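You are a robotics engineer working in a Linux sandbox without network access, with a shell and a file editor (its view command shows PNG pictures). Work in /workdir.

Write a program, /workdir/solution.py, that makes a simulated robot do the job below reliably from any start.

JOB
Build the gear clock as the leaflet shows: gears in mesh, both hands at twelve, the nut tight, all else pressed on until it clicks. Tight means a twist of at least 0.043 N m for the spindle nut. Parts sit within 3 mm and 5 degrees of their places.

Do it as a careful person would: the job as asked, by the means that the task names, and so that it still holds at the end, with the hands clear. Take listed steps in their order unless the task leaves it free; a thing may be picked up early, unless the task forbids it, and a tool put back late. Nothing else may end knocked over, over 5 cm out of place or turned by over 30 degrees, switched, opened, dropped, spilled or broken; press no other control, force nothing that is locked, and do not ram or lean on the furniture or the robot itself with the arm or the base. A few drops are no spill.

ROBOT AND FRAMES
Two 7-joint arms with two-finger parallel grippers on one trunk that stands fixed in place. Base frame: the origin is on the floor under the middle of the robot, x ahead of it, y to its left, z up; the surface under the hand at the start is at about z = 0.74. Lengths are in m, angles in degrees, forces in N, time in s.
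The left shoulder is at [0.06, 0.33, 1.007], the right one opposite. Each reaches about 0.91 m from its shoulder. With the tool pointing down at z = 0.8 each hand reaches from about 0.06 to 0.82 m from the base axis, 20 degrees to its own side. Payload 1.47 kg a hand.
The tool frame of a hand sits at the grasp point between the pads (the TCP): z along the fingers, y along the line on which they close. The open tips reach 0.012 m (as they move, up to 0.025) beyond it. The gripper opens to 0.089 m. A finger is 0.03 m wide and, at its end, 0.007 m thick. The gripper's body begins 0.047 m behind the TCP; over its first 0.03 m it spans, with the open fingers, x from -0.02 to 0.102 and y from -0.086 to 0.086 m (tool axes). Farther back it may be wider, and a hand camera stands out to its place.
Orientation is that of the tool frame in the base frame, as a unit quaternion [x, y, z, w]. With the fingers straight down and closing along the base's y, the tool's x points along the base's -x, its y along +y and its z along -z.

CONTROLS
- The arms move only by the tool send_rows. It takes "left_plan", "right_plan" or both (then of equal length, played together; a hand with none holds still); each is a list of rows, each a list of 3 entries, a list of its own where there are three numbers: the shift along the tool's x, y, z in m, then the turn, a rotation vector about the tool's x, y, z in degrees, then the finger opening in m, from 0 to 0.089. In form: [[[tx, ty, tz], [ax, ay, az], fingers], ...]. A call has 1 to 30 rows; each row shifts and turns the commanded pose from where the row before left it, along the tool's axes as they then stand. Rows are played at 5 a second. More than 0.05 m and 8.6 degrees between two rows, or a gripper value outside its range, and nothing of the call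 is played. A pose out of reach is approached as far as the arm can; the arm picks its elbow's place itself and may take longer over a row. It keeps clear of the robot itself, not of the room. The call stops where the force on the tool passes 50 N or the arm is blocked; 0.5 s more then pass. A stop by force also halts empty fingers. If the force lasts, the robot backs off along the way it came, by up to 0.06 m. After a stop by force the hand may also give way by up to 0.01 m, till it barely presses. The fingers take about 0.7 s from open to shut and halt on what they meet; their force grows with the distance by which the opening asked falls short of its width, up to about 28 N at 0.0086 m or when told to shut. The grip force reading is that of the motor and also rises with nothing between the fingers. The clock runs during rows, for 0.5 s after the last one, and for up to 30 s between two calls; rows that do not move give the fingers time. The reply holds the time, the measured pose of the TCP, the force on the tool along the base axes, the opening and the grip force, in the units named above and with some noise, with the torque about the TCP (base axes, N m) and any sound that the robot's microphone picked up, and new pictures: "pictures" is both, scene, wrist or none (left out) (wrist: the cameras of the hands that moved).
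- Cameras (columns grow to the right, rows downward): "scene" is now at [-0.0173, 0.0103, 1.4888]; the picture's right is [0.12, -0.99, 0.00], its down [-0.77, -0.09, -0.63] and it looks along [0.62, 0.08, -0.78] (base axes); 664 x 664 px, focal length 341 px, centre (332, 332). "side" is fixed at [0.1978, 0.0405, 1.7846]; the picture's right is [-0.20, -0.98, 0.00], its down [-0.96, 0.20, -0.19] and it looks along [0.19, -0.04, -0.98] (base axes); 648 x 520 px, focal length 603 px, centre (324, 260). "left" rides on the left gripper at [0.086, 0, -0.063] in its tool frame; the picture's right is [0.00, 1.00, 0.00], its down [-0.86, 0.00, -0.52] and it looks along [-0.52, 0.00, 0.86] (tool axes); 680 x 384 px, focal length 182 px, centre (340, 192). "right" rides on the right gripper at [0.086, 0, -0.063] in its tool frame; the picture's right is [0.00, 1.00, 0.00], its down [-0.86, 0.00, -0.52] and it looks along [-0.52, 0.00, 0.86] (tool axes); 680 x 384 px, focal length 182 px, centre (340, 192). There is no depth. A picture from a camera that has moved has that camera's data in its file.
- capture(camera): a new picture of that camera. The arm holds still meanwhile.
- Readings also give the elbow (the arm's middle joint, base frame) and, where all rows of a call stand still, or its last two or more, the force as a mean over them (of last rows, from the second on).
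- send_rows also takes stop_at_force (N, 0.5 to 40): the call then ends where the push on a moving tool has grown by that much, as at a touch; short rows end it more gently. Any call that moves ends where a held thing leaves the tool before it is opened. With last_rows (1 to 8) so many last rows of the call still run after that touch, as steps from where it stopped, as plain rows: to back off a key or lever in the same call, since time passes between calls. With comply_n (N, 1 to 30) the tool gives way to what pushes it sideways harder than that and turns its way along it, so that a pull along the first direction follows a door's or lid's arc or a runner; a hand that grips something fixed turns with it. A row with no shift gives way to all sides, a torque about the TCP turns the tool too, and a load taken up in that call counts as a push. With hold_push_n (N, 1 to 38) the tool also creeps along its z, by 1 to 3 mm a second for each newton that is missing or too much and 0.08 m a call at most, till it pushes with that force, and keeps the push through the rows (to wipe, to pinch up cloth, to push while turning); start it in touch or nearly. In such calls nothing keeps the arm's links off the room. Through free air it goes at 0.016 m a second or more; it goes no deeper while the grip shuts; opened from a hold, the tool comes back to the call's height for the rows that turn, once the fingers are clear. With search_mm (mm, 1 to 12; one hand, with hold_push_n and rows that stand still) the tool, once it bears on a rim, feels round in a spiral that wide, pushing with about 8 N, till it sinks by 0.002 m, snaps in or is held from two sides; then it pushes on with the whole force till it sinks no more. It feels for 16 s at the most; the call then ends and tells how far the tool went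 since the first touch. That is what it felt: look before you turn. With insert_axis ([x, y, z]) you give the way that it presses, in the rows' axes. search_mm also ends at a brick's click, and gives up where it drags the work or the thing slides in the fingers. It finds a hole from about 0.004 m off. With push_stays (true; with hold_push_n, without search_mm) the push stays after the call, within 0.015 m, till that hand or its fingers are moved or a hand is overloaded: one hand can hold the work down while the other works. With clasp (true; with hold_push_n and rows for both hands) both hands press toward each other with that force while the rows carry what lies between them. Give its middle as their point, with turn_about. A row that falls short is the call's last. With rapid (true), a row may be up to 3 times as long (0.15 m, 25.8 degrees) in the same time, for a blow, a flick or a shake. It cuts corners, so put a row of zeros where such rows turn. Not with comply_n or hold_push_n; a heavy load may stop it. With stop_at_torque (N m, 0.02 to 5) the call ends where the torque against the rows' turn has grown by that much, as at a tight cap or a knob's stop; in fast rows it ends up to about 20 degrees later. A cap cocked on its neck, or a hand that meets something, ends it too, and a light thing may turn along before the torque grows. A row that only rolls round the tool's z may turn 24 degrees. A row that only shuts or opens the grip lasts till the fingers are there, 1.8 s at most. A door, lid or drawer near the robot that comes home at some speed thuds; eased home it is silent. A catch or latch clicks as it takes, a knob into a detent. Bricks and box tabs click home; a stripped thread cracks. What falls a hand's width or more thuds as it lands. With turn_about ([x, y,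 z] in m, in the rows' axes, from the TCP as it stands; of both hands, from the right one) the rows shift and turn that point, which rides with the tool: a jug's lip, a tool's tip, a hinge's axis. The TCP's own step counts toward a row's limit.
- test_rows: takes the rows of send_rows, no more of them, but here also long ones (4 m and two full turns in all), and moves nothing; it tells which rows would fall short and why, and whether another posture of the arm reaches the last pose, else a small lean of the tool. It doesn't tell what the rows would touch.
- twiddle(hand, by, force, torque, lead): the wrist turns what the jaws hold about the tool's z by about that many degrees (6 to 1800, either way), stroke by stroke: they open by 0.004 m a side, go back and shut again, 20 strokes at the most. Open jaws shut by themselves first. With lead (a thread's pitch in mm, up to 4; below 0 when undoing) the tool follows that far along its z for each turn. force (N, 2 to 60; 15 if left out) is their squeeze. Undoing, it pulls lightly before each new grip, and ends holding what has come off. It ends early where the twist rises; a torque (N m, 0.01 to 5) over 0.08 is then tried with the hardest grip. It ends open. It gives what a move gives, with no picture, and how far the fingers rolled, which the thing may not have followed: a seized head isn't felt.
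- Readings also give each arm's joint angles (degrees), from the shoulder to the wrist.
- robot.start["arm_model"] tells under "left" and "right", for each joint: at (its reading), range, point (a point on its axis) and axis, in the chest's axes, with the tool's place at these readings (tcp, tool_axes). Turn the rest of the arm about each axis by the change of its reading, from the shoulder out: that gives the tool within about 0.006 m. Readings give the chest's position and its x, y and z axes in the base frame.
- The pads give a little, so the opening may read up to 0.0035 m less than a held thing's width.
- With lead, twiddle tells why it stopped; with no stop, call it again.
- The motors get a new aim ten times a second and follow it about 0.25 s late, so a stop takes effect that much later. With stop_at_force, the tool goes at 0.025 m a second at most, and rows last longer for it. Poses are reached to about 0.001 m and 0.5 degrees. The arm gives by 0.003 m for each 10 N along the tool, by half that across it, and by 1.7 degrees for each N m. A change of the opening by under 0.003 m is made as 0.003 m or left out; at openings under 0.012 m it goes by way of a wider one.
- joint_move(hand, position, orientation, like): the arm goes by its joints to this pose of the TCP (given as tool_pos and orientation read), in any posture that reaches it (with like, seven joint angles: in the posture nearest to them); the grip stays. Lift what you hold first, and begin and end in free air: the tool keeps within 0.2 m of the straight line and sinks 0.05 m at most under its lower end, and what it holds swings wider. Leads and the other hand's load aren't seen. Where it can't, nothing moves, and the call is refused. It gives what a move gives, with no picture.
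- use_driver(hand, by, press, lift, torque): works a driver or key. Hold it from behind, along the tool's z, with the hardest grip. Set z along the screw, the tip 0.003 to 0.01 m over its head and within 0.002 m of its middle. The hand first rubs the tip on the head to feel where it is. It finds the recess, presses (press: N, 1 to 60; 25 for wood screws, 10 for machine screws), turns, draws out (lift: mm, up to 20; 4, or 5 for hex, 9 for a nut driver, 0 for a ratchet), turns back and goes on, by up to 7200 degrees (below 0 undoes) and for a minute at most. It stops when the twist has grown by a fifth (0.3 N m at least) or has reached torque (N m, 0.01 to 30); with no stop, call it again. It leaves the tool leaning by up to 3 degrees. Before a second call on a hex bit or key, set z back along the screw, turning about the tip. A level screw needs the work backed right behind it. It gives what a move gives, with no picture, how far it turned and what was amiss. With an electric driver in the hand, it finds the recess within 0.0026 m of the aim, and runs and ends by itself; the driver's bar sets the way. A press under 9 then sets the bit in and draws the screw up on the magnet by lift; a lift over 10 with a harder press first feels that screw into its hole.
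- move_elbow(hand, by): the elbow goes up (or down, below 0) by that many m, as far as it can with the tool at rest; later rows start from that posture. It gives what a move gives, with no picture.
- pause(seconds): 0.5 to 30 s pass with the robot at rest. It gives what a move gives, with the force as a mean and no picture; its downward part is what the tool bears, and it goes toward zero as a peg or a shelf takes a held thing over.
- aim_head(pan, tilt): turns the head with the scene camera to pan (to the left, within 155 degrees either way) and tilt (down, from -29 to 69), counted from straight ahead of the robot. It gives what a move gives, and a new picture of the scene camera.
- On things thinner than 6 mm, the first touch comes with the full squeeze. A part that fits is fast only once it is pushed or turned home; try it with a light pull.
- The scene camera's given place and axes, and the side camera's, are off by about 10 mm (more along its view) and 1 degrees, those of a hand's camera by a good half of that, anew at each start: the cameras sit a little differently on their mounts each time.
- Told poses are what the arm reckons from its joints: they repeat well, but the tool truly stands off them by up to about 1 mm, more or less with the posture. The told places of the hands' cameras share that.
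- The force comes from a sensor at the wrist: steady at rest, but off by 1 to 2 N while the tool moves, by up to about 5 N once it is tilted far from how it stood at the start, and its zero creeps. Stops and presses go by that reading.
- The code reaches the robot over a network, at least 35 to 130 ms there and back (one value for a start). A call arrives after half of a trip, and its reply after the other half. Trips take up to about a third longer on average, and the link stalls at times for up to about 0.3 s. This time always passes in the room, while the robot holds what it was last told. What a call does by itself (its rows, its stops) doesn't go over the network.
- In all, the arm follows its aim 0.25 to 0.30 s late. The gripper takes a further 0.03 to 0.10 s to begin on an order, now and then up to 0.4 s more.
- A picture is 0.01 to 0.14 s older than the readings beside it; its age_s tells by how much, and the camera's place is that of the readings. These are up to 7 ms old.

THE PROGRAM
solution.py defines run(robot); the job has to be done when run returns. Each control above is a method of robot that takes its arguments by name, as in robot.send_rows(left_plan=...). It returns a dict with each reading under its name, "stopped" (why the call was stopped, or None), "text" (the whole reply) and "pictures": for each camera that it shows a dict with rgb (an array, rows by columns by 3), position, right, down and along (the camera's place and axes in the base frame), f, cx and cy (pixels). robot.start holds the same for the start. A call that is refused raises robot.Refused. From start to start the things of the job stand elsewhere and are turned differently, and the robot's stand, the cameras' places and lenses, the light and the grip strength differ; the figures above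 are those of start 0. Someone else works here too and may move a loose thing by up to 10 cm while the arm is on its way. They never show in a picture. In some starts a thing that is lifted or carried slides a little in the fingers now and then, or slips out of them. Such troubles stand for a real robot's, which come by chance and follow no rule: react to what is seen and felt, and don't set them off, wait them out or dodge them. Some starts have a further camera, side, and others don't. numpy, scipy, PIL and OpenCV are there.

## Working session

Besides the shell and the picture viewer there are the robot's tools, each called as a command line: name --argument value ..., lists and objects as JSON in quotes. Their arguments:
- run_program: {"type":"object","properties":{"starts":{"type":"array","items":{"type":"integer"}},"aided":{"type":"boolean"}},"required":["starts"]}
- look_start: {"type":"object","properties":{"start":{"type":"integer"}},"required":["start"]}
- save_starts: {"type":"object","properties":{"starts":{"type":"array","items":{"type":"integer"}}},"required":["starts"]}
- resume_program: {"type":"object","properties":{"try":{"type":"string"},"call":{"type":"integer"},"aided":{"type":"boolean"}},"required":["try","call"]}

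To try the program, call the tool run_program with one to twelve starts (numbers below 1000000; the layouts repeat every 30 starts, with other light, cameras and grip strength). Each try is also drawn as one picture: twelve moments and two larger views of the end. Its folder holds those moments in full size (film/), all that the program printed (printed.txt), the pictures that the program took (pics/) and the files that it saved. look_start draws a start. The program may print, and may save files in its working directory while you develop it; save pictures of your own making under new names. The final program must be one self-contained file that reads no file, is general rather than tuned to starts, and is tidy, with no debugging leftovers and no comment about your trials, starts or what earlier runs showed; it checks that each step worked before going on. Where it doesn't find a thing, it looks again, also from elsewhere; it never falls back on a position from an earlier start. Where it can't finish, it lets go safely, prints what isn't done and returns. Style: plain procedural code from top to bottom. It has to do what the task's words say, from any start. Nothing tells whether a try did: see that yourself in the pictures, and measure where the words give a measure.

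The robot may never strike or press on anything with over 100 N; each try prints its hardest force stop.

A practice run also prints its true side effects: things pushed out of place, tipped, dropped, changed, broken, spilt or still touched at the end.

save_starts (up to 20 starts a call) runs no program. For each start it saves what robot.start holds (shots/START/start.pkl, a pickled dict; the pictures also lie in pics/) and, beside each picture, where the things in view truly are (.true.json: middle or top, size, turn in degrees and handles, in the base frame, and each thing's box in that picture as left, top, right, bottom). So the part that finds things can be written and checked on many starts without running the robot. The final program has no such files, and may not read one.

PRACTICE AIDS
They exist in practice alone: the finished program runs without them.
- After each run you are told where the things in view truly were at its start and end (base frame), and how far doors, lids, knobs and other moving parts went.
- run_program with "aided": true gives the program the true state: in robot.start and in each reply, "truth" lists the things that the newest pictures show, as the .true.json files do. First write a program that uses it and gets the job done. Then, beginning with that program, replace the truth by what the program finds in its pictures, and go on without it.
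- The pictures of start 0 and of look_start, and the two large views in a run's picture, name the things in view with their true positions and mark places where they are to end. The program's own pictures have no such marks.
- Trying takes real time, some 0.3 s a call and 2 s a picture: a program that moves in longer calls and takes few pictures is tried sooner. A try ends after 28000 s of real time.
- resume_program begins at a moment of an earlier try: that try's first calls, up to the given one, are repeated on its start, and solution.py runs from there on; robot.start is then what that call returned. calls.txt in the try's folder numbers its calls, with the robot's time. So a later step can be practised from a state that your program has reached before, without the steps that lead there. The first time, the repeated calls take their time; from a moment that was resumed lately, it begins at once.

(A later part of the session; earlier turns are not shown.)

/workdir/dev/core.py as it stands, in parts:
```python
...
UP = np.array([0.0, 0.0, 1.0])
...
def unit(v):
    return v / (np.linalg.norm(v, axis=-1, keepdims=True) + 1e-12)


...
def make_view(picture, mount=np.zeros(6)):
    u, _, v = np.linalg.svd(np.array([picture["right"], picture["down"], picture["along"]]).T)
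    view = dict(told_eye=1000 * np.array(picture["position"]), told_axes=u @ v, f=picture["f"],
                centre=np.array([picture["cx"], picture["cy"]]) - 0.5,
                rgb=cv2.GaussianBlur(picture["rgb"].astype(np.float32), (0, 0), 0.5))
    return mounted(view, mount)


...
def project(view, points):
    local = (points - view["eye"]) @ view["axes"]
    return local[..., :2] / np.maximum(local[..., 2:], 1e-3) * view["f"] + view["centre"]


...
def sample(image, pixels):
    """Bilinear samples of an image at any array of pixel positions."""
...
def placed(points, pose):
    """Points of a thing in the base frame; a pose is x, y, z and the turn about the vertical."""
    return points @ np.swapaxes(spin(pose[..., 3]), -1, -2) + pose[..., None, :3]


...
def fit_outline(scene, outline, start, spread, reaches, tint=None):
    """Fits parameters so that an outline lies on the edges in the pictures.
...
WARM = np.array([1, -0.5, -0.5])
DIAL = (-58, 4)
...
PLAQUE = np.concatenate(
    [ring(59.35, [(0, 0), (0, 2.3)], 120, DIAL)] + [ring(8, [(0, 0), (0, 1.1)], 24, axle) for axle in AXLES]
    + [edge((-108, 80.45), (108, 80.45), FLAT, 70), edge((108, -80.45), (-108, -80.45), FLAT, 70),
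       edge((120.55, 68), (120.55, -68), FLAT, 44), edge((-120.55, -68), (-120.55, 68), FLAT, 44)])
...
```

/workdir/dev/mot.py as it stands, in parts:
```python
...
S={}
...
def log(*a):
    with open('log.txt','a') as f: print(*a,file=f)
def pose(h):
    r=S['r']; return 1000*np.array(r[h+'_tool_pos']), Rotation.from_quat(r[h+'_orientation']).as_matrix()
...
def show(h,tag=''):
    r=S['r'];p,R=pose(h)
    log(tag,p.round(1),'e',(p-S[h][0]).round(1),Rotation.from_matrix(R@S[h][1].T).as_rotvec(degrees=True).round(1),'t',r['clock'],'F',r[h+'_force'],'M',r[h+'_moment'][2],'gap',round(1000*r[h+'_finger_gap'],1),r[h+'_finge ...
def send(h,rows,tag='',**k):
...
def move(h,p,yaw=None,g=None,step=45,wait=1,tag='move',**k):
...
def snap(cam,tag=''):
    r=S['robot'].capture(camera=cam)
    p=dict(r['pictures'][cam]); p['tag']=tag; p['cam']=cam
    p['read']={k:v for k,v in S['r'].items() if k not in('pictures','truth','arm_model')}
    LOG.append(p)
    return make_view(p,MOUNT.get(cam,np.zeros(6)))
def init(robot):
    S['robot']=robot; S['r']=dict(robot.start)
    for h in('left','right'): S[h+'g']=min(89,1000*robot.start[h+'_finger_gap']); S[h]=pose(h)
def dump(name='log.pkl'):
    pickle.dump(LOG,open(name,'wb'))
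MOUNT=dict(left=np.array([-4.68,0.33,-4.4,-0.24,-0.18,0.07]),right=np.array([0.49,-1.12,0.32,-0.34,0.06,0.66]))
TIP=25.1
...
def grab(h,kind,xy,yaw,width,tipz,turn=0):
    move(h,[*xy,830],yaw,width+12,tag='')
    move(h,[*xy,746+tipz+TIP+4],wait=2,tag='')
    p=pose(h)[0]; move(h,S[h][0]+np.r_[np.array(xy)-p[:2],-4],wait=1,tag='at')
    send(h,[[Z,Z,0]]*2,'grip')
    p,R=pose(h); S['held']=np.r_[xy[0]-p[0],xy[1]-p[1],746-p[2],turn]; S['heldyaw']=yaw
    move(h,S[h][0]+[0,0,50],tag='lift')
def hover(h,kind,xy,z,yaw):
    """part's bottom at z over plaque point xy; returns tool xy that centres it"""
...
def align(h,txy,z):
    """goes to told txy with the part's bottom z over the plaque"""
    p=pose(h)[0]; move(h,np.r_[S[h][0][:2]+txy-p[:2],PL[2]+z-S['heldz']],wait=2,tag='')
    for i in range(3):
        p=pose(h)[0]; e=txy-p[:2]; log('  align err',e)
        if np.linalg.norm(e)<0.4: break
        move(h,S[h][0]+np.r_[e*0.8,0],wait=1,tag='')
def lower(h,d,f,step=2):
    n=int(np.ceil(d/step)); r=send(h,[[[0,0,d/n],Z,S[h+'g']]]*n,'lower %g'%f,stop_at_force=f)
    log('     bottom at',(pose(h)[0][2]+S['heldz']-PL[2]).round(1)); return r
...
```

View /workdir/dev/a.png

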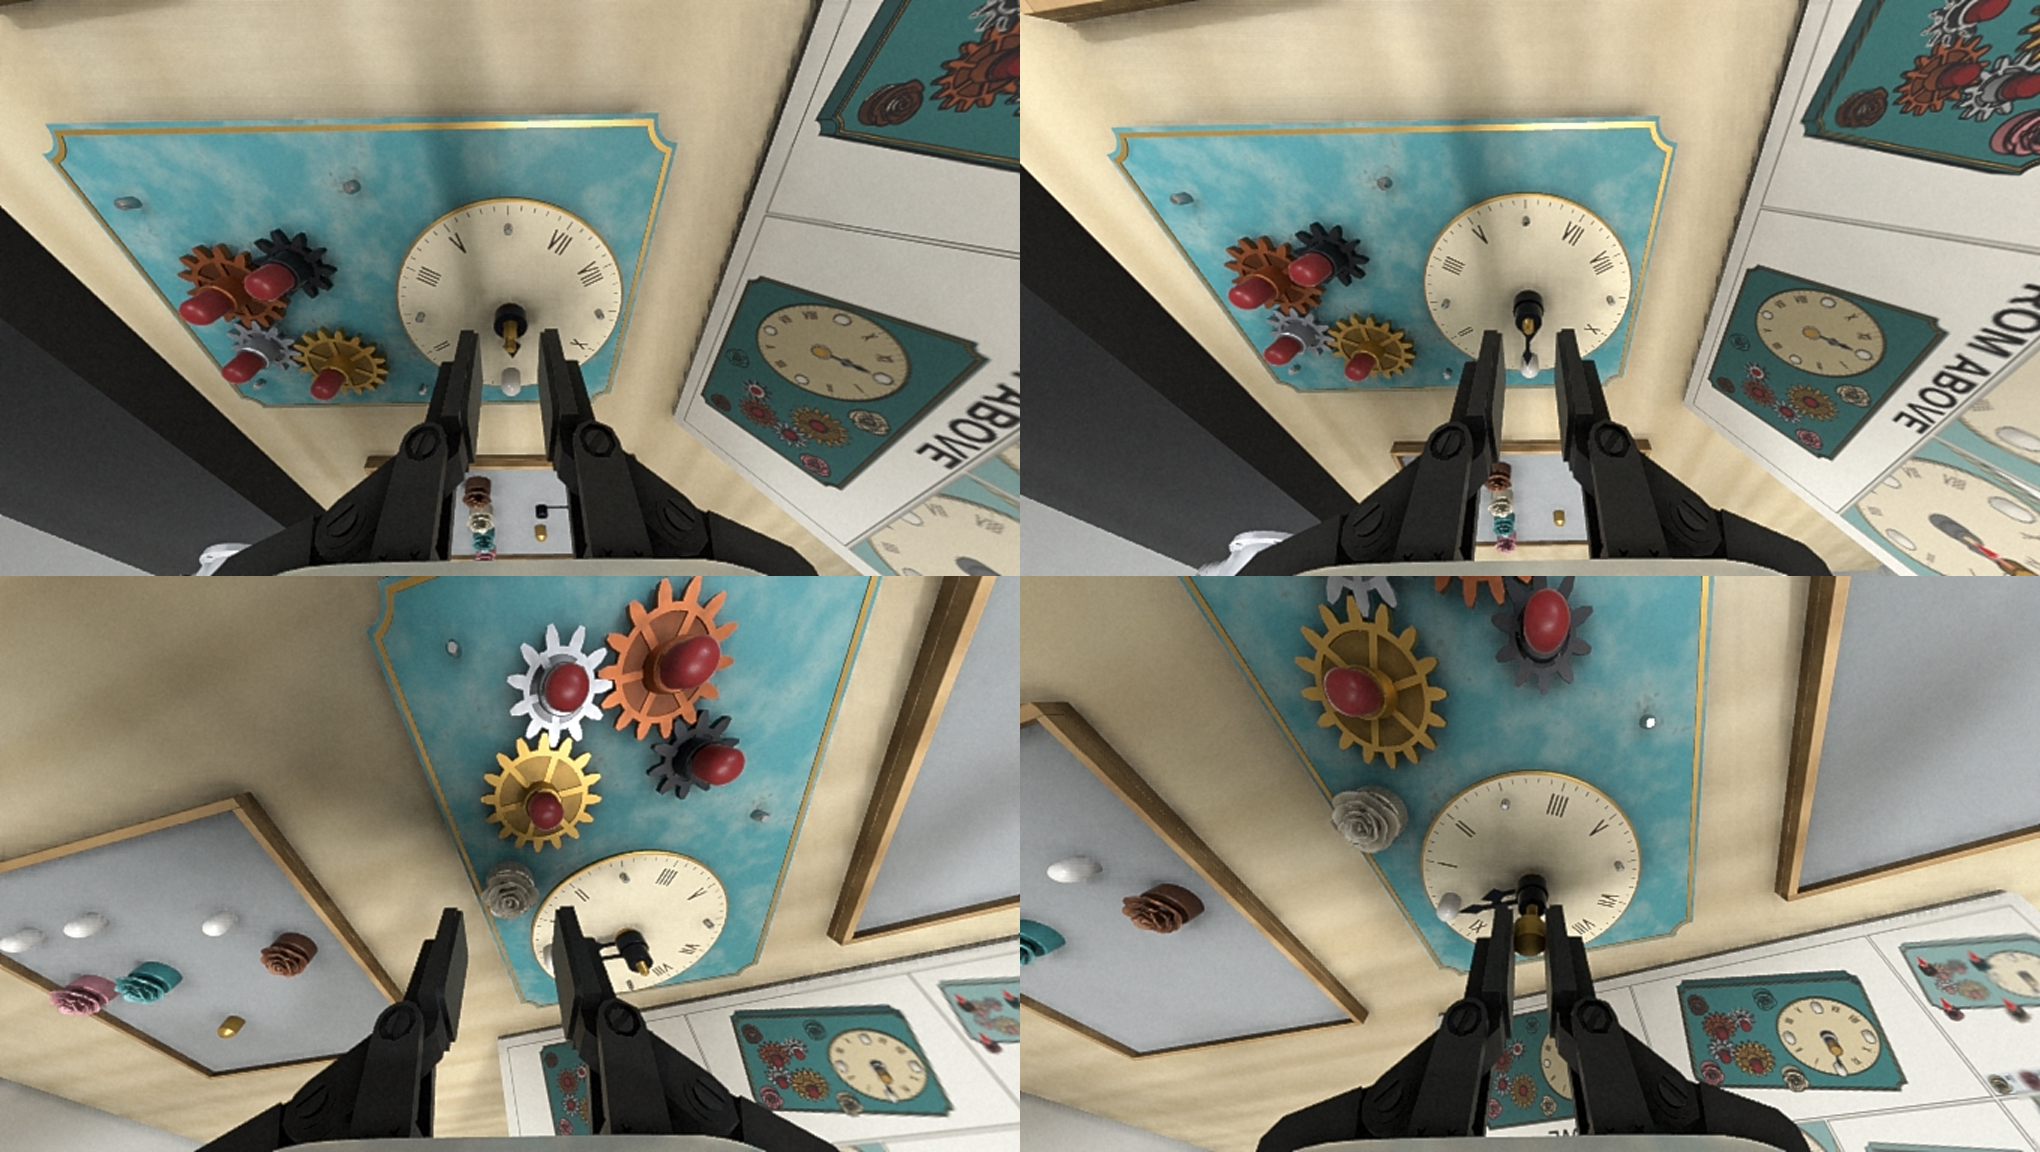

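View /workdir/dev/leaf4.png

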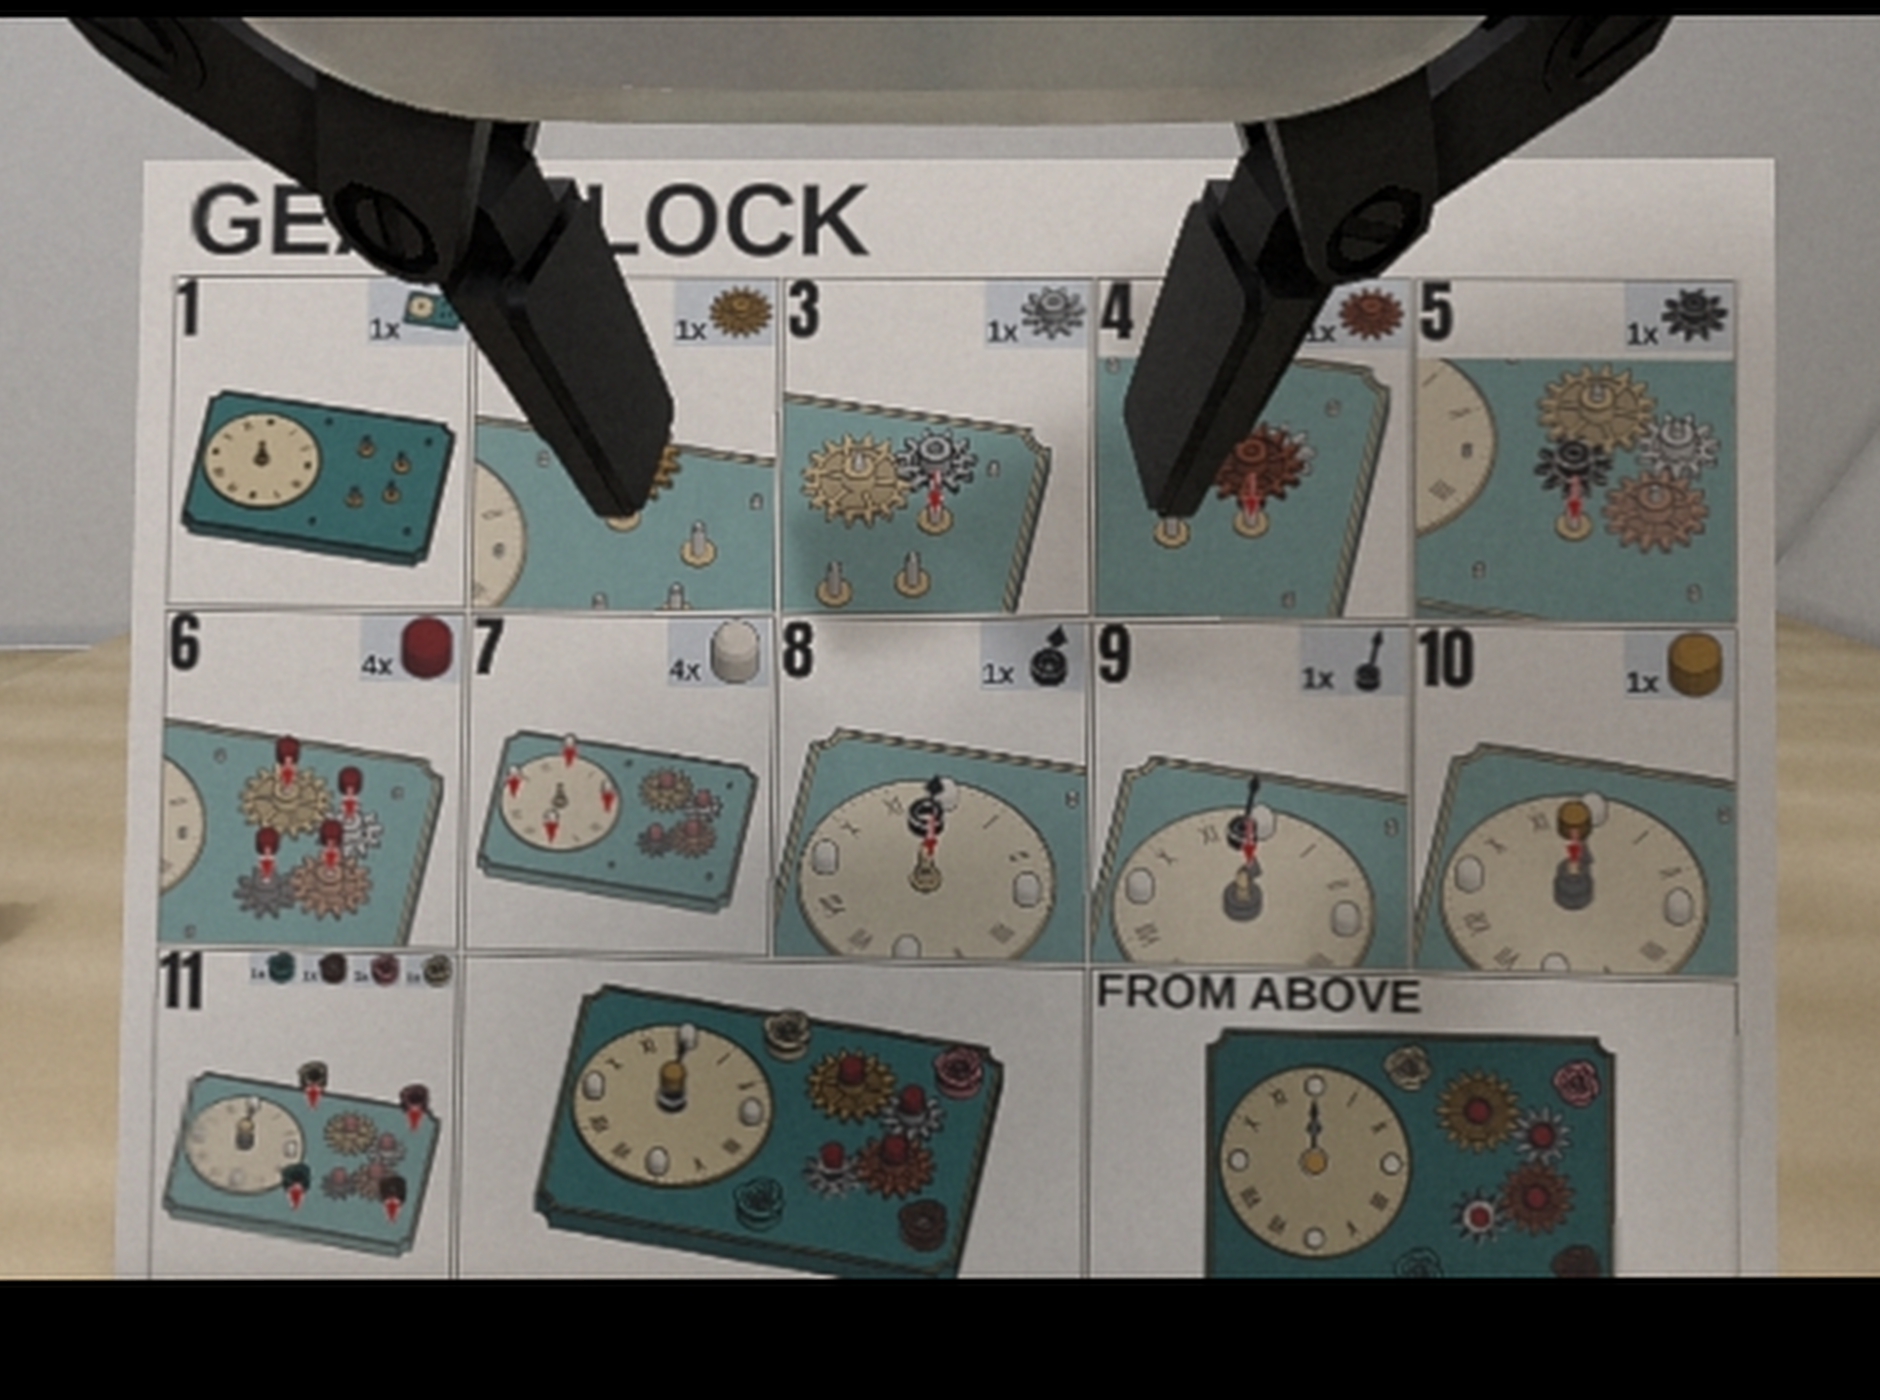

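```bash
cd /workdir; grep -n heard runs/006_start0/log.txt | cut -c1-60; cat > dev/e5.py <<'EOF'
def run(robot):
    init(robot); h='right'; S[h+'g']=0
    show(h,'start')
    log(robot.start['text'][-900:])
    z0=pose(h)[0][2]
    r=send(h,[[Z,Z,0]]*4,'push',hold_push_n=3)
    for i in range(3):
        r=send(h,[[Z,[0,0,10],0]]*3+[[Z,Z,0]],'turn',hold_push_n=3,stop_at_torque=0.06)
        log('   bottom',pose(h)[0][2]-z0+27.8, r['right_joint angles'])
    snap(h,'a')
    for i in range(8):
        r=robot.twiddle(hand=h,by=360,force=15,torque=0.06,lead=1.0); S['r']=r
        show(h,'twiddle'); log(r['text'][:400]); log('   bottom',pose(h)[0][2]-z0+27.8, r['right_joint angles'])
        snap(h,'tw')
        if 'twist' in r['text']: break
    dump()
EOF
cat dev/core.py dev/mot.py dev/e5.py > solution.py
```

```text
68:lower 15 [373.9  52.9 800.3] e [0. 0. 0.] [ 0.1 -0.1 -0.2
86:lower 15 [337.4  70.9 801.2] e [0. 0. 0.] [ 0.1 -0.1 -0.2
104:lower 15 [344.7 108.6 800.8] e [0. 0. 0.] [-0.1 -0.3 -0.
122:lower 15 [380.5 118.  799.7] e [0. 0. 0.] [ 0.1  0.  -0.
156:lower 15 [471.2  28.7 789.5] e [0. 0. 0.] [-0.1  0.   0.
211:lower 25 [414.4  22.2 785.6] e [ 0.4  0.1 10.6] [ 0.4 -0
```

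resume_program --try "006_start0" --call 241

```text
start 0: the program ran to its end; ended at 518 s after 19 calls; force stops 0; side effects: none; picture: runs/007_start0/film.png
truly, at the start (base frame, m): clock plaque middle [0.419, 0.086, 0.764], turned 174.0 degrees; brass gear middle [0.368, 0.277, 0.752], turned 22.0 degrees; silver gear middle [0.366, 0.357, 0.752], turned -13.0 degrees; copper gear middle [0.448, 0.359, 0.752], turned 8.0 degrees; black gear middle [0.45, 0.277, 0.752], turned -20.0 degrees; red axle cap middle [0.35, 0.427, 0.752], turned -90.0 degrees; red axle cap middle [0.396, 0.427, 0.752], turned -90.0 degrees; red axle cap middle [0.442, 0.427, 0.752], turned -90.0 degrees; red axle cap middle [0.488, 0.427, 0.752], turned -90.0 degrees; hour pearl middle [0.366, -0.136, 0.753], turned -97.0 degrees; hour pearl middle [0.36, -0.188, 0.753], turned -97.0 degrees; hour pearl middle [0.354, -0.239, 0.753], turned -97.0 degrees; hour pearl middle [0.348, -0.291, 0.753], turned -97.0 degrees; cream rose stud middle [0.413, -0.196, 0.756], turned -97.0 degrees; pink rose stud middle [0.4, -0.311, 0.756], turned -97.0 degrees; brown rose stud middle [0.42, -0.138, 0.756], turned -97.0 degrees
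truly, at the end (base frame, m): clock plaque middle [0.42, 0.086, 0.764], turned 174.0 degrees; brass gear middle [0.374, 0.053, 0.766], turned 24.0 degrees; silver gear middle [0.338, 0.071, 0.766], turned -23.0 degrees; copper gear middle [0.345, 0.108, 0.766], turned 22.0 degrees; black gear middle [0.38, 0.117, 0.766], turned -53.0 degrees; red axle cap middle [0.375, 0.053, 0.779], turned -84.0 degrees; red axle cap middle [0.338, 0.071, 0.779], turned -83.0 degrees; red axle cap middle [0.345, 0.108, 0.779], turned -83.0 degrees; red axle cap middle [0.38, 0.117, 0.779], turned -84.0 degrees; hour pearl middle [0.383, -0.161, 0.753], turned -96.0 degrees; hour pearl middle [0.473, 0.03, 0.768], turned -90.0 degrees; hour pearl middle [0.354, -0.239, 0.753], turned -97.0 degrees; hour pearl middle [0.348, -0.291, 0.753], turned -97.0 degrees; cream rose stud middle [0.414, 0.023, 0.768], turned -97.0 degrees; pink rose stud middle [0.4, -0.311, 0.756], turned -97.0 degrees; brown rose stud middle [0.42, -0.138, 0.756], turned -97.0 degrees
```

```bash
cd /workdir; cat runs/007_start0/log.txt | cut -c1-600; sed -n 68p runs/006_start0/log.txt
```

```text
start [477.7  76.2 813. ] e [0. 0. 0.] [0. 0. 0.] t 351.9 F [-0.1, 0.0, 0.1] M 0.0 gap 13.6 28.5 stopped in row 5 (right hand): the force on the tool changed by as much as was asked; the commanded pose now l 
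2, 0.94, 0.002, -0.001]
left_force: [-0.2, 0.5, -0.6]
left_moment: [-0.08, -0.04, 0.0]
left_finger_gap: 0.0206
left_finger_force: 0.1
left_joint angles: [8.8, -36.8, -20.8, 141.7, -12.9, 73.8, -144.4]
left_elbow: [-0.0719, 0.3688, 1.2711]
right_tool_pos: [0.4777, 0.0762, 0.813]
right_orientation: [0.173, 0.985, 0.002, -0.001]
right_force: [-0.1, 0.0, 0.1]
right_moment: [-0.04, -0.04, 0.0]
right_finger_gap: 0.0136
right_finger_force: 28.5
right_joint angles: [35.8, 32.0, 9.6, 99.9, -6.6, 48.5, -111.7]
right_elbow: [0.216, -0.2061, 1.2281]
right joints allow a turn about the tool's z of: [320.0, -90.0]
chest position: [-0.0001, 0.0, 1.0069]
chest axes: [[1.0, 0.0, 0.0], [0.0, 1.0, 0.0], [0.0, 0.0, 1.0]]
head pan, tilt: [6.9, 51.2]
stopped in row 5 (right hand): the force on the tool changed by as much as was asked; the commanded pose now lies on the row's line, as far along as the tool got
push [477.7  76.2 813. ] e [0. 0. 0.] [0. 0. 0.] t 353.3 F [-1.4, -1.2, 3.6] M 0.0 gap 13.6 28.2  
turn [477.7  76.1 813. ] e [0. 0. 0.] [0. 0. 0.] t 354.7 F [-1.2, -2.8, 2.4] M 0.02 gap 13.6 28.3  
   bottom 27.8 [40.2, 31.8, 4.6, 99.9, -3.2, 48.4, -83.7]
turn [477.6  76.1 813. ] e [0. 0. 0.] [0. 0. 0.] t 356.1 F [-1.3, -2.6, 2.4] M 0.01 gap 13.6 27.7  
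   bottom 27.8 [44.5, 31.7, -0.3, 99.8, 0.2, 48.5, -55.9]
turn [477.6  76.1 812.9] e [0. 0. 0.] [0. 0. 0.] t 357.5 F [-0.9, -2.2, 2.0] M 0.01 gap 13.6 27.9  
   bottom 27.699999999999978 [48.8, 31.9, -5.3, 99.6, 3.8, 48.8, -28.1]
twiddle [477.7  75.6 812.7] e [ 0.1 -0.5 -0.2] [  0.1  -0.1 179.9] t 376.1 F [0.2, 0.3, -0.4] M 0.01 gap 21.7 0.0  {'fingers rolled': 360.0, 'strokes': 3}
clock: 376.1
left_tool_pos: [0.3512, 0.4197, 1.0005]
left_orientation: [-0.342, 0.94, 0.002, -0.001]
left_force: [-0.2, 0.2, -0.4]
left_mean force: [-0.21, 0.22, -0.45]
left_moment: [-0.03, -0.05, 0.01]
left_finger_gap: 0.0206
left_finger_force: 0.1
left_joint angles: [8.8, -36.8, -20.8, 141.7, -12.9, 73.8, -144.4]
left_elbow: [-0.0719, 0.3688, 1.2711]
right_tool_pos: [0.4777, 0.0756, 0.8127]
righ
   bottom 27.499999999999932 [67.0, 34.7, -26.9, 99.5, 19.6, 50.3, 141.8]
twiddle [477.9  76.3 812.8] e [ 0.3  0.2 -0.1] [ -0.6  -0.  179.7] t 402.4 F [0.2, -0.1, -0.2] M 0.02 gap 21.7 0.1  {'fingers rolled': 360.0, 'strokes': 3}
clock: 402.4
left_tool_pos: [0.3512, 0.4197, 1.0005]
left_orientation: [-0.342, 0.94, 0.002, -0.001]
left_force: [-0.5, 0.3, -0.4]
left_mean force: [-0.44, 0.27, -0.45]
left_moment: [-0.05, -0.09, 0.0]
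left_finger_gap: 0.0206
left_finger_force: 0.0
left_joint angles: [8.8, -36.8, -20.8, 141.7, -12.9, 73.8, -144.4]
left_elbow: [-0.0719, 0.3688, 1.2711]
right_tool_pos: [0.4779, 0.0763, 0.8128]
right
   bottom 27.599999999999955 [62.6, 33.5, -21.3, 99.9, 14.9, 49.1, 145.1]
twiddle [477.6  75.8 812.5] e [ 0.  -0.3 -0.4] [ -0.3   0.4 179.7] t 428.6 F [0.2, 0.5, -0.3] M 0.02 gap 21.7 0.0  {'fingers rolled': 360.0, 'strokes': 3}
clock: 428.6
left_tool_pos: [0.3511, 0.4197, 1.0005]
left_orientation: [-0.342, 0.94, 0.002, -0.001]
left_force: [-0.2, 0.0, -0.4]
left_mean force: [-0.28, 0.18, -0.36]
left_moment: [-0.01, -0.05, 0.01]
left_finger_gap: 0.0206
left_finger_force: 0.0
left_joint angles: [8.8, -36.8, -20.8, 141.7, -12.9, 73.8, -144.4]
left_elbow: [-0.0719, 0.3688, 1.2711]
right_tool_pos: [0.4776, 0.0758, 0.8125]
righ
   bottom 27.3 [59.7, 33.0, -18.0, 99.7, 12.4, 49.2, 146.6]
twiddle [477.7  75.  812.3] e [ 0.1 -1.1 -0.6] [  0.   -0.  179.7] t 454.2 F [0.0, 0.3, -0.4] M 0.02 gap 21.7 0.2  {'fingers rolled': 360.0, 'strokes': 3}
clock: 454.2
left_tool_pos: [0.3511, 0.4197, 1.0005]
left_orientation: [-0.342, 0.94, 0.002, -0.001]
left_force: [0.0, -0.1, -0.5]
left_mean force: [-0.05, -0.19, -0.53]
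left_moment: [0.01, -0.02, 0.0]
left_finger_gap: 0.0206
left_finger_force: 0.0
left_joint angles: [8.9, -36.8, -20.8, 141.7, -13.0, 73.8, -144.4]
left_elbow: [-0.0719, 0.3688, 1.2711]
right_tool_pos: [0.4777, 0.075, 0.8123]
right_
   bottom 27.10000000000007 [57.9, 32.7, -16.0, 99.9, 11.3, 48.9, 147.3]
twiddle [478.5  76.  812.1] e [ 0.9 -0.1 -0.8] [  0.5   0.2 179.7] t 479.8 F [0.1, 0.4, 0.1] M 0.02 gap 21.7 0.1  {'fingers rolled': 360.0, 'strokes': 3}
clock: 479.8
left_tool_pos: [0.3512, 0.4197, 1.0005]
left_orientation: [-0.342, 0.94, 0.002, -0.001]
left_force: [0.0, -0.2, -0.5]
left_mean force: [-0.05, -0.2, -0.6]
left_moment: [0.03, -0.01, 0.0]
left_finger_gap: 0.0206
left_finger_force: 0.0
left_joint angles: [8.9, -36.8, -20.8, 141.7, -13.0, 73.8, -144.4]
left_elbow: [-0.0719, 0.3688, 1.2711]
right_tool_pos: [0.4785, 0.076, 0.8121]
right_or
   bottom 26.900000000000023 [56.7, 32.9, -14.7, 99.2, 10.7, 49.5, 147.5]
twiddle [479.   75.6 812.3] e [ 1.4 -0.5 -0.6] [ -0.3   0.1 -73.3] t 493.4 F [0.0, 0.8, 0.0] M 0.01 gap 14.0 27.6 it has come off its thread and is still held {'heard': 'snap, snap', 'fingers rolled': 73.0, 'strokes': 2}
clock: 493.4
left_tool_pos: [0.3512, 0.4197, 1.0005]
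left_orientation: [-0.342, 0.94, 0.002, -0.001]
left_force: [-0.3, 0.1, -0.6]
left_moment: [-0.01, -0.06, 0.0]
left_finger_gap: 0.0206
left_finger_force: 0.1
left_joint angles: [8.9, -36.8, -20.8, 141.7, -13.0, 73.8, -144.4]
left_elbow: [-0.0719, 0.3688, 1.2711]
right_tool_pos: [0.479, 0.0756, 0.8123]
right_orientation: [1.0, -0.03, -0.003, 0.00
   bottom 27.10000000000007 [39.4, 32.2, 5.3, 99.3, -3.5, 49.0, 49.8]
twiddle [477.9  75.6 812.3] e [ 0.3 -0.5 -0.6] [ -0.4  -0.2 -63.9] t 517.9 F [0.2, 0.5, 0.1] M 0.02 gap 20.6 0.1 the twist at the wrist rose to the torque asked for {'fingers rolled': 206.0, 'strokes': 4}
clock: 517.9
left_tool_pos: [0.3511, 0.4197, 1.0005]
left_orientation: [-0.342, 0.94, 0.002, -0.001]
left_force: [-0.1, -0.2, -0.6]
left_mean force: [0.0, -0.14, -0.71]
left_moment: [0.03, -0.03, 0.0]
left_finger_gap: 0.0206
left_finger_force: 0.1
left_joint angles: [8.9, -36.8, -20.8, 141.7, -13.0, 73.8, -144.4]
left_elbow: [-0.0719, 0.3688, 1.2711]
right_tool_pos: [0.4779, 0.0756, 0.8123]
right_
   bottom 27.10000000000007 [39.7, 32.0, 5.2, 99.5, -3.8, 49.0, 40.7]
lower 15 [373.9  52.9 800.3] e [0. 0. 0.] [ 0.1 -0.1 -0.2] t 107.8 F [0.3, 0.1, 0.0] M 0.0 gap 12.9 27.5 stopped in row 7 (left hand): the force on the tool changed by as much as was asked; the commanded pose now li {'heard': 'snap'}
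```

```bash
cd /workdir; python3 -c "
import pickle,cv2,numpy as np
L=pickle.load(open('runs/007_start0/log.pkl','rb'))
print([(i,p['tag'],p['cam']) for i,p in enumerate(L)])
ims=[cv2.resize(p['rgb'][150:290,270:410,::-1],None,fx=3.5,fy=3.5,interpolation=cv2.INTER_CUBIC) for p in L]
cv2.imwrite('dev/a.png',np.vstack([np.hstack(ims[:4]),np.hstack(ims[4:8])]))
"; cat runs/007_start0/calls.txt | tail -22
```

```text
[(0, 'a', 'right'), (1, 'tw', 'right'), (2, 'tw', 'right'), (3, 'tw', 'right'), (4, 'tw', 'right'), (5, 'tw', 'right'), (6, 'tw', 'right'), (7, 'tw', 'right')]
239 349.0 s capture
240 350.2 s send_rows
241 351.9 s send_rows
242 353.3 s send_rows
243 354.7 s send_rows
244 356.1 s send_rows
245 357.5 s send_rows
246 357.6 s capture
247 376.1 s twiddle
248 376.2 s capture
249 402.4 s twiddle
250 402.4 s capture
251 428.6 s twiddle
252 428.7 s capture
253 454.2 s twiddle
254 454.3 s capture
255 479.8 s twiddle
256 479.9 s capture
257 493.4 s twiddle
258 493.5 s capture
259 517.9 s twiddle
260 518.0 s capture
```

View /workdir/dev/a.png

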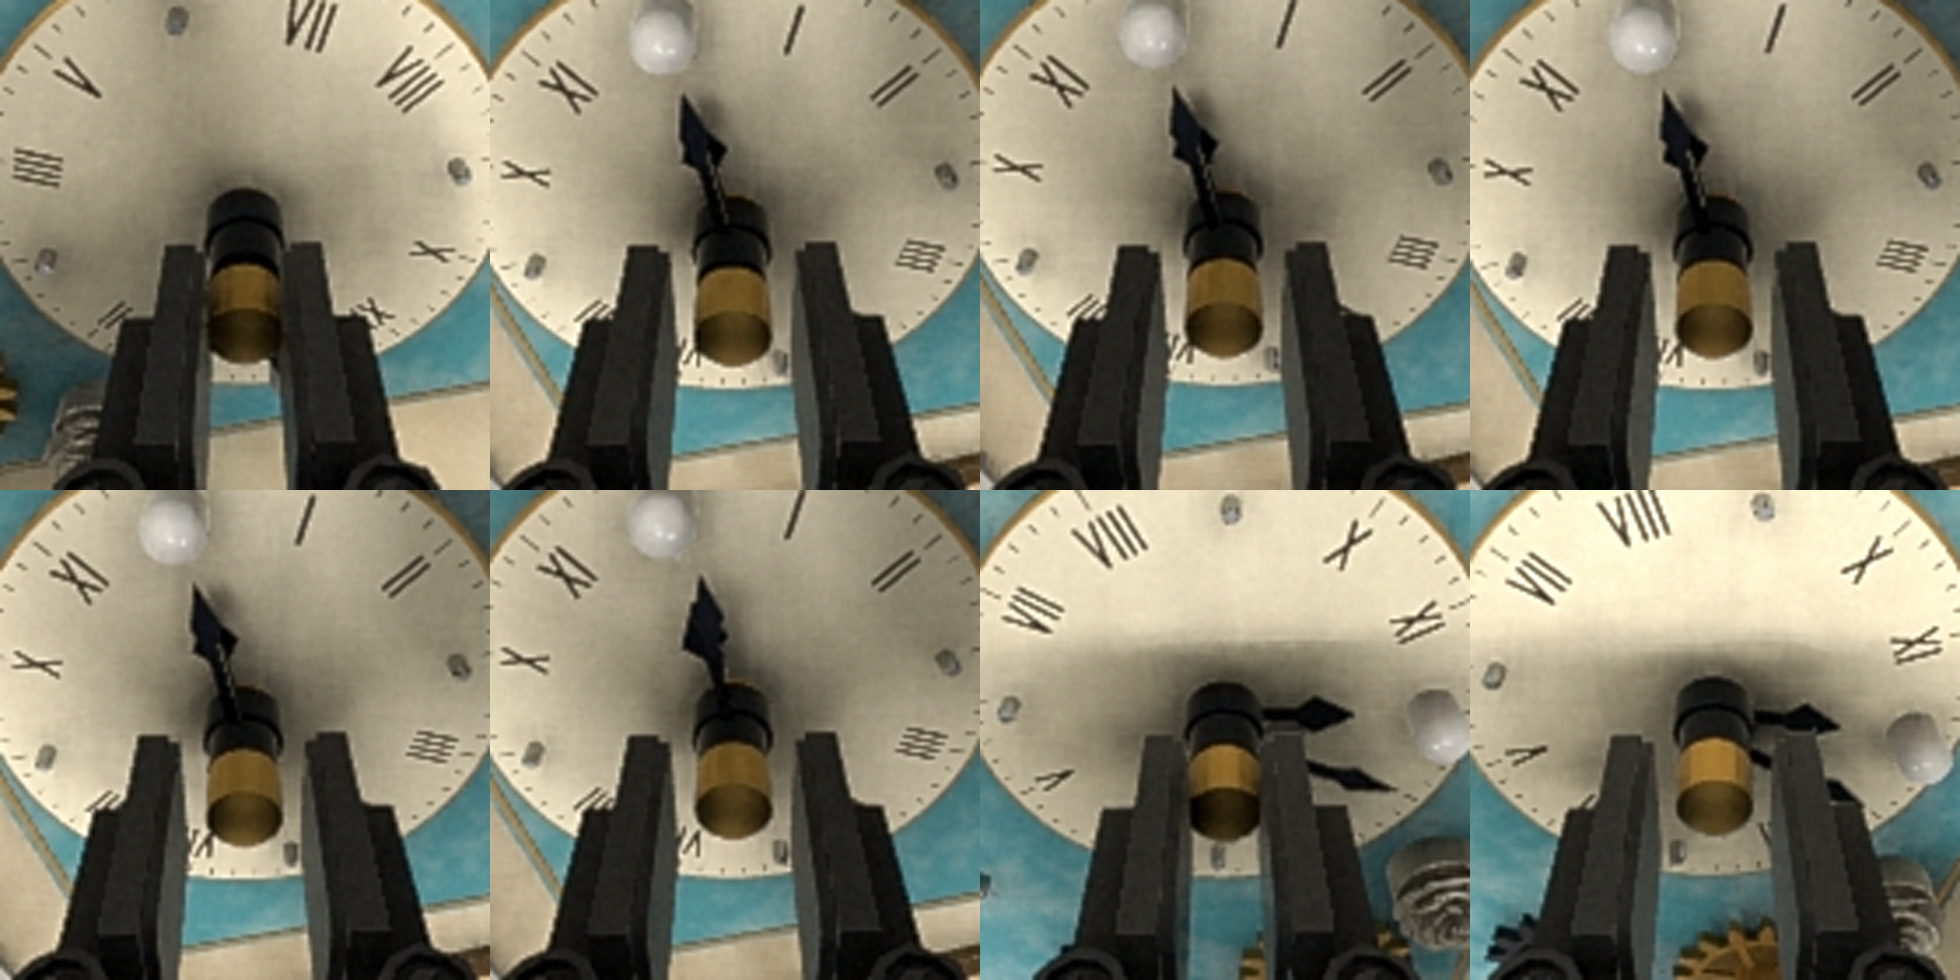

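View /workdir/runs/007_start0/film.png

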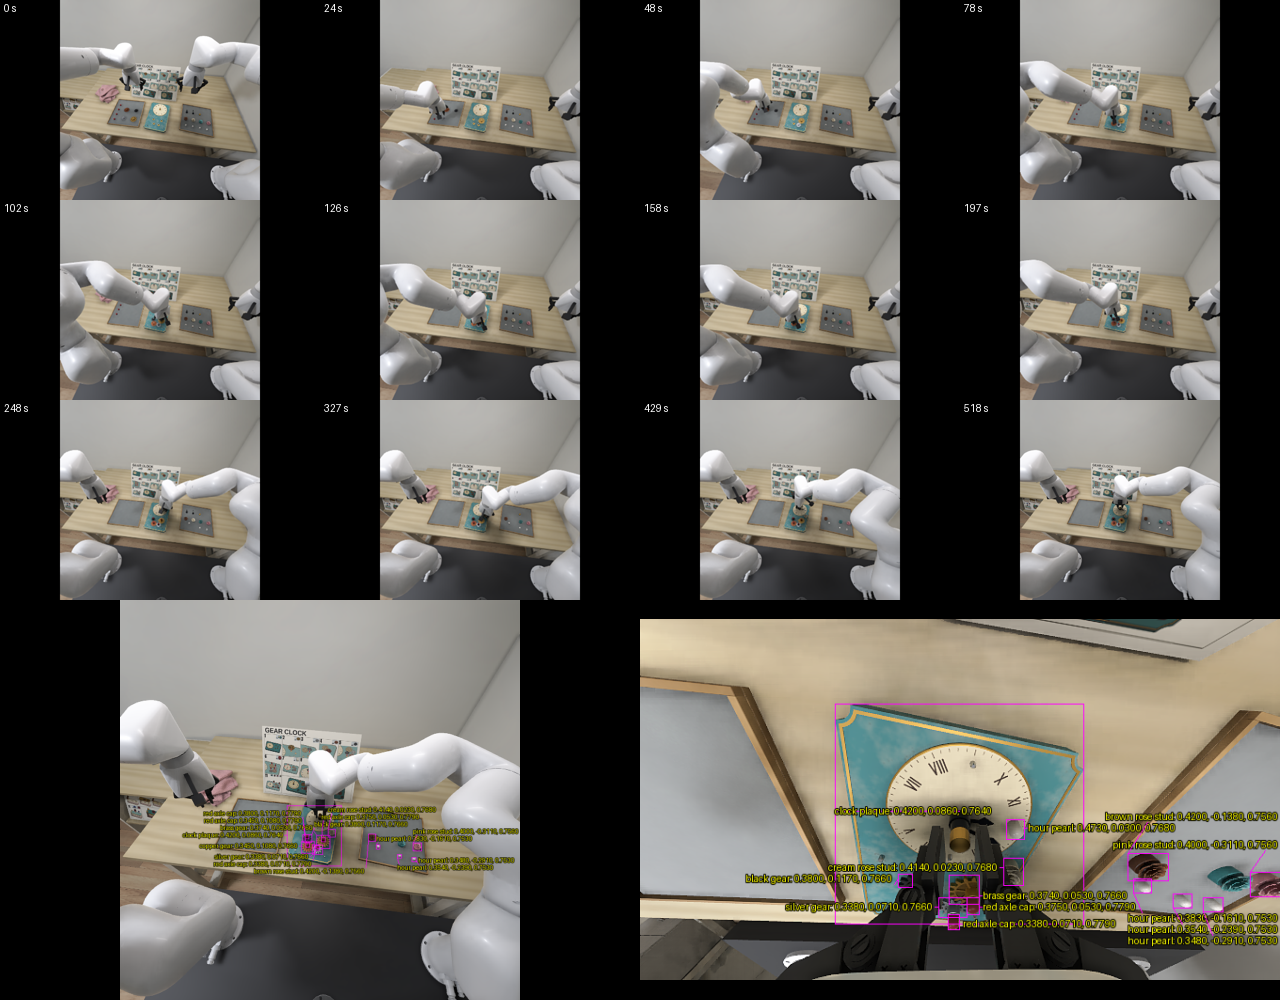

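```bash
cd /workdir; cat > dev/t3.py <<'EOF'
import sys; sys.path.insert(0,'dev')
exec(open('dev/core.py').read()); exec(open('dev/mot.py').read())
L=pickle.load(open('runs/006_start0/log.pkl','rb'))[21:]+pickle.load(open('runs/007_start0/log.pkl','rb'))
ims=[]
for p in L:
    v=make_view(p,MOUNT['right'])
    pl,on=fit_outline(lambda x:[(v,x)],PLAQUE,[420,86.5,759.1,174.2],[3,3,.3,1],[4,3,2,1.5,1.5],WARM)
    c=placed(np.array([[*DIAL,0.]]),pl)[0]
    # unwrap: vertical plane through the spindle, facing camera
    d=unit(np.r_[(v['eye']-c)[:2],0]); s=np.cross(UP,d)
    out=[]
    for r in (7,):
        zz,aa=np.meshgrid(np.arange(42,-2,-0.05),np.radians(np.linspace(-70,70,140)),indexing='ij')
        X=c+r*(np.cos(aa)[...,None]*d+np.sin(aa)[...,None]*s)+zz[...,None]*UP
        im=np.ascontiguousarray(np.clip(255*(sample(p['rgb'].astype('f4'),project(v,X))/255)**0.6,0,255).astype('u1')[:,:,::-1])
        for z in range(0,42,2):
            y=int((42-z)/.05); cv2.line(im,(0,y),(8,y),(0,0,255)); cv2.putText(im,str(z),(10,y+4),0,.4,(0,0,255))
        ims.append(im)
    print(p['tag'],pl,on.sum())
cv2.imwrite('dev/a.png',np.hstack(ims))
EOF
python3 dev/t3.py
```

```text
after [420.27  86.69 758.8  174.16] 292
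hover minute [420.26  86.83 759.07 174.16] 300
after [420.31  86.78 759.1  174.19] 305
hover rose [420.01  86.46 759.33 174.38] 209
after [419.81  86.53 759.25 174.39] 247
hover nut [419.59  86.62 759.08 174.28] 227
a [420.25  86.97 759.01 174.26] 290
tw [420.77  86.42 759.15 174.47] 260
tw [420.5   86.48 759.07 174.43] 259
tw [420.73  86.31 759.12 174.46] 268
tw [420.82  86.07 759.2  174.41] 267
tw [420.99  85.74 759.14 174.28] 263
tw [420.88  86.25 759.17 174.18] 273
tw [421.03  86.18 759.14 174.12] 266
```

View /workdir/dev/a.png

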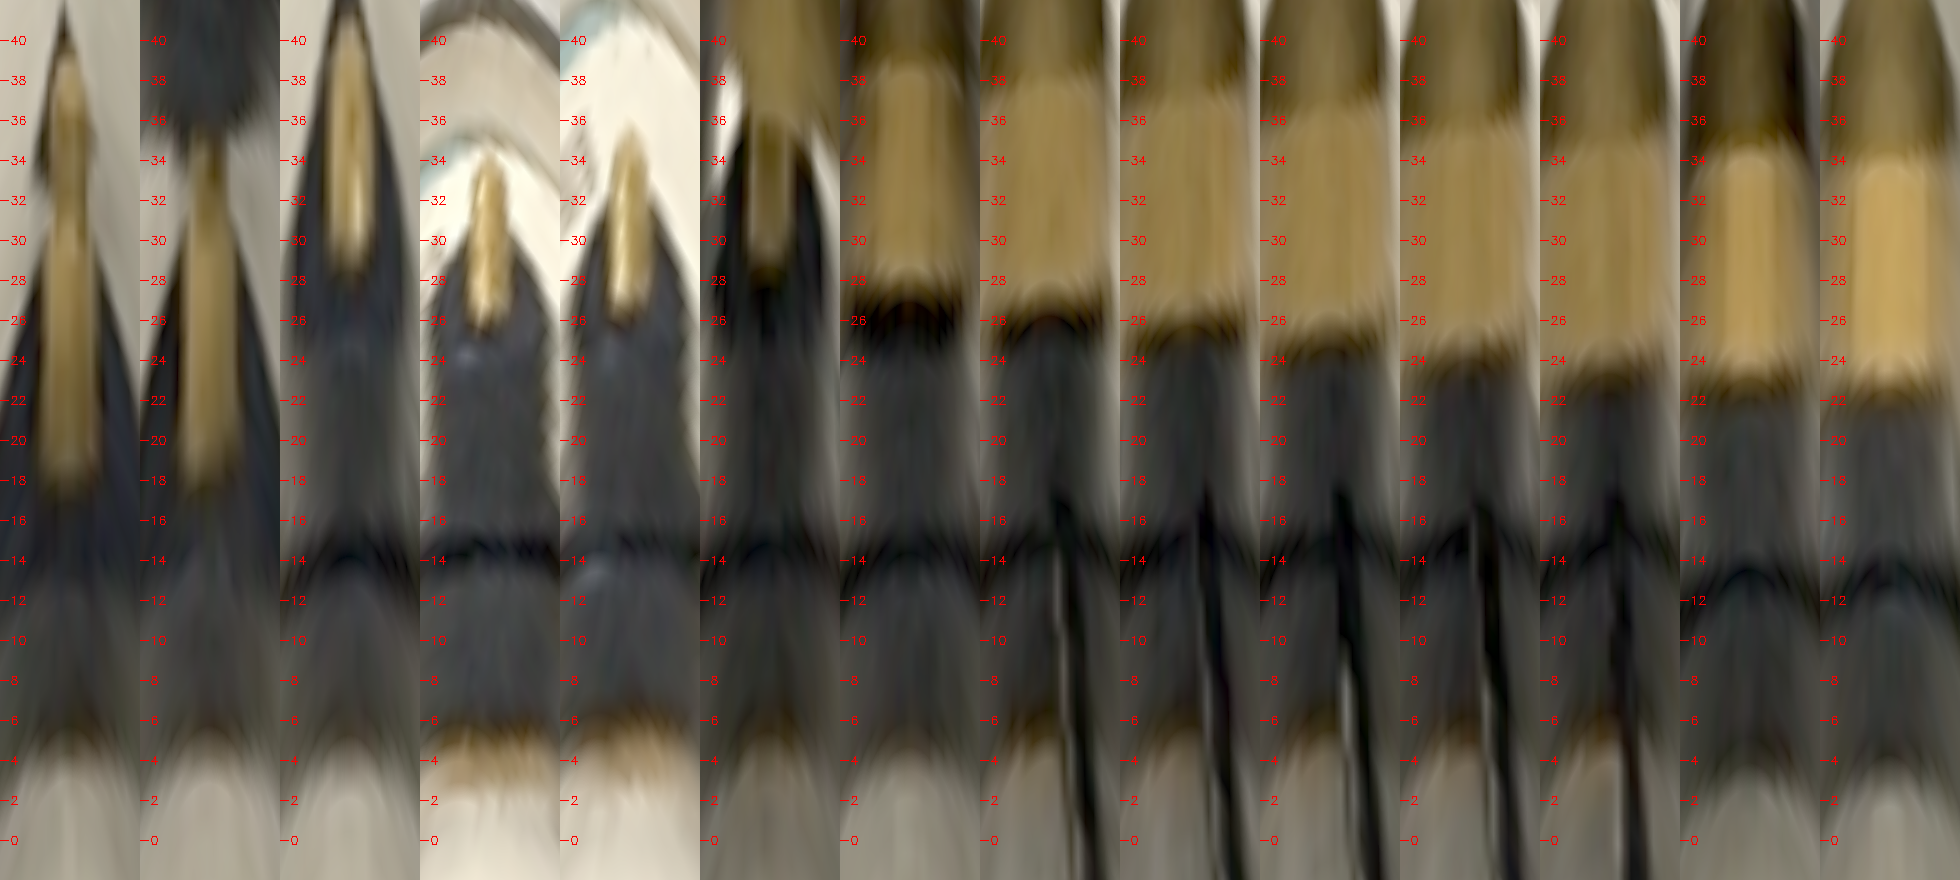

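```bash
cd /workdir; grep -E " (269|272|275|278)\.[0-9] s" runs/006_start0/calls.txt; cat > dev/e5.py <<'EOF'
def press(h,gap,top,tag):
    send(h,[[Z,Z,24]]*2); 
    p=pose(h)[0]
    move(h,[*S['xy'],759.1+top+TIP+5],tag='')
    send(h,[[Z,Z,gap]]*2,'narrow')
    S['heldz']=-TIP
    for f in (3,8,12,16,20,24,28,32):
        r=lower(h,8+f/2,f,1)
        if 'heard' in r: break
    snap(h,tag)
    move(h,S[h][0]+[0,0,30],tag='');snap(h,tag)
def run(robot):
    global PL
    init(robot); h='right'; S[h+'g']=0
    PL=np.array([420.12,86.71,759.1,174.15])
    show(h,'start'); S['xy']=pose(h)[0][:2]
    press(h,9,14,'hour')
    send(h,[[Z,Z,24]]*2); move(h,S[h][0]+[0,0,30],tag='')
    grab(h,'minute',[479.2,-202.2],-7,14,2.5,-7)
    t=hover(h,'minute',DIAL,36,-96); align(h,t,32); lower(h,34,3,1.5); lower(h,14,6,1.5); lower(h,14,6,1.5)
    S['xy']=pose(h)[0][:2]
    press(h,7.5,24,'minute')
    dump()
EOF
cat dev/core.py dev/mot.py dev/e5.py > solution.py
```

```text
189 269.0 s send_rows
190 272.1 s send_rows
191 275.1 s send_rows
192 278.1 s send_rows
```

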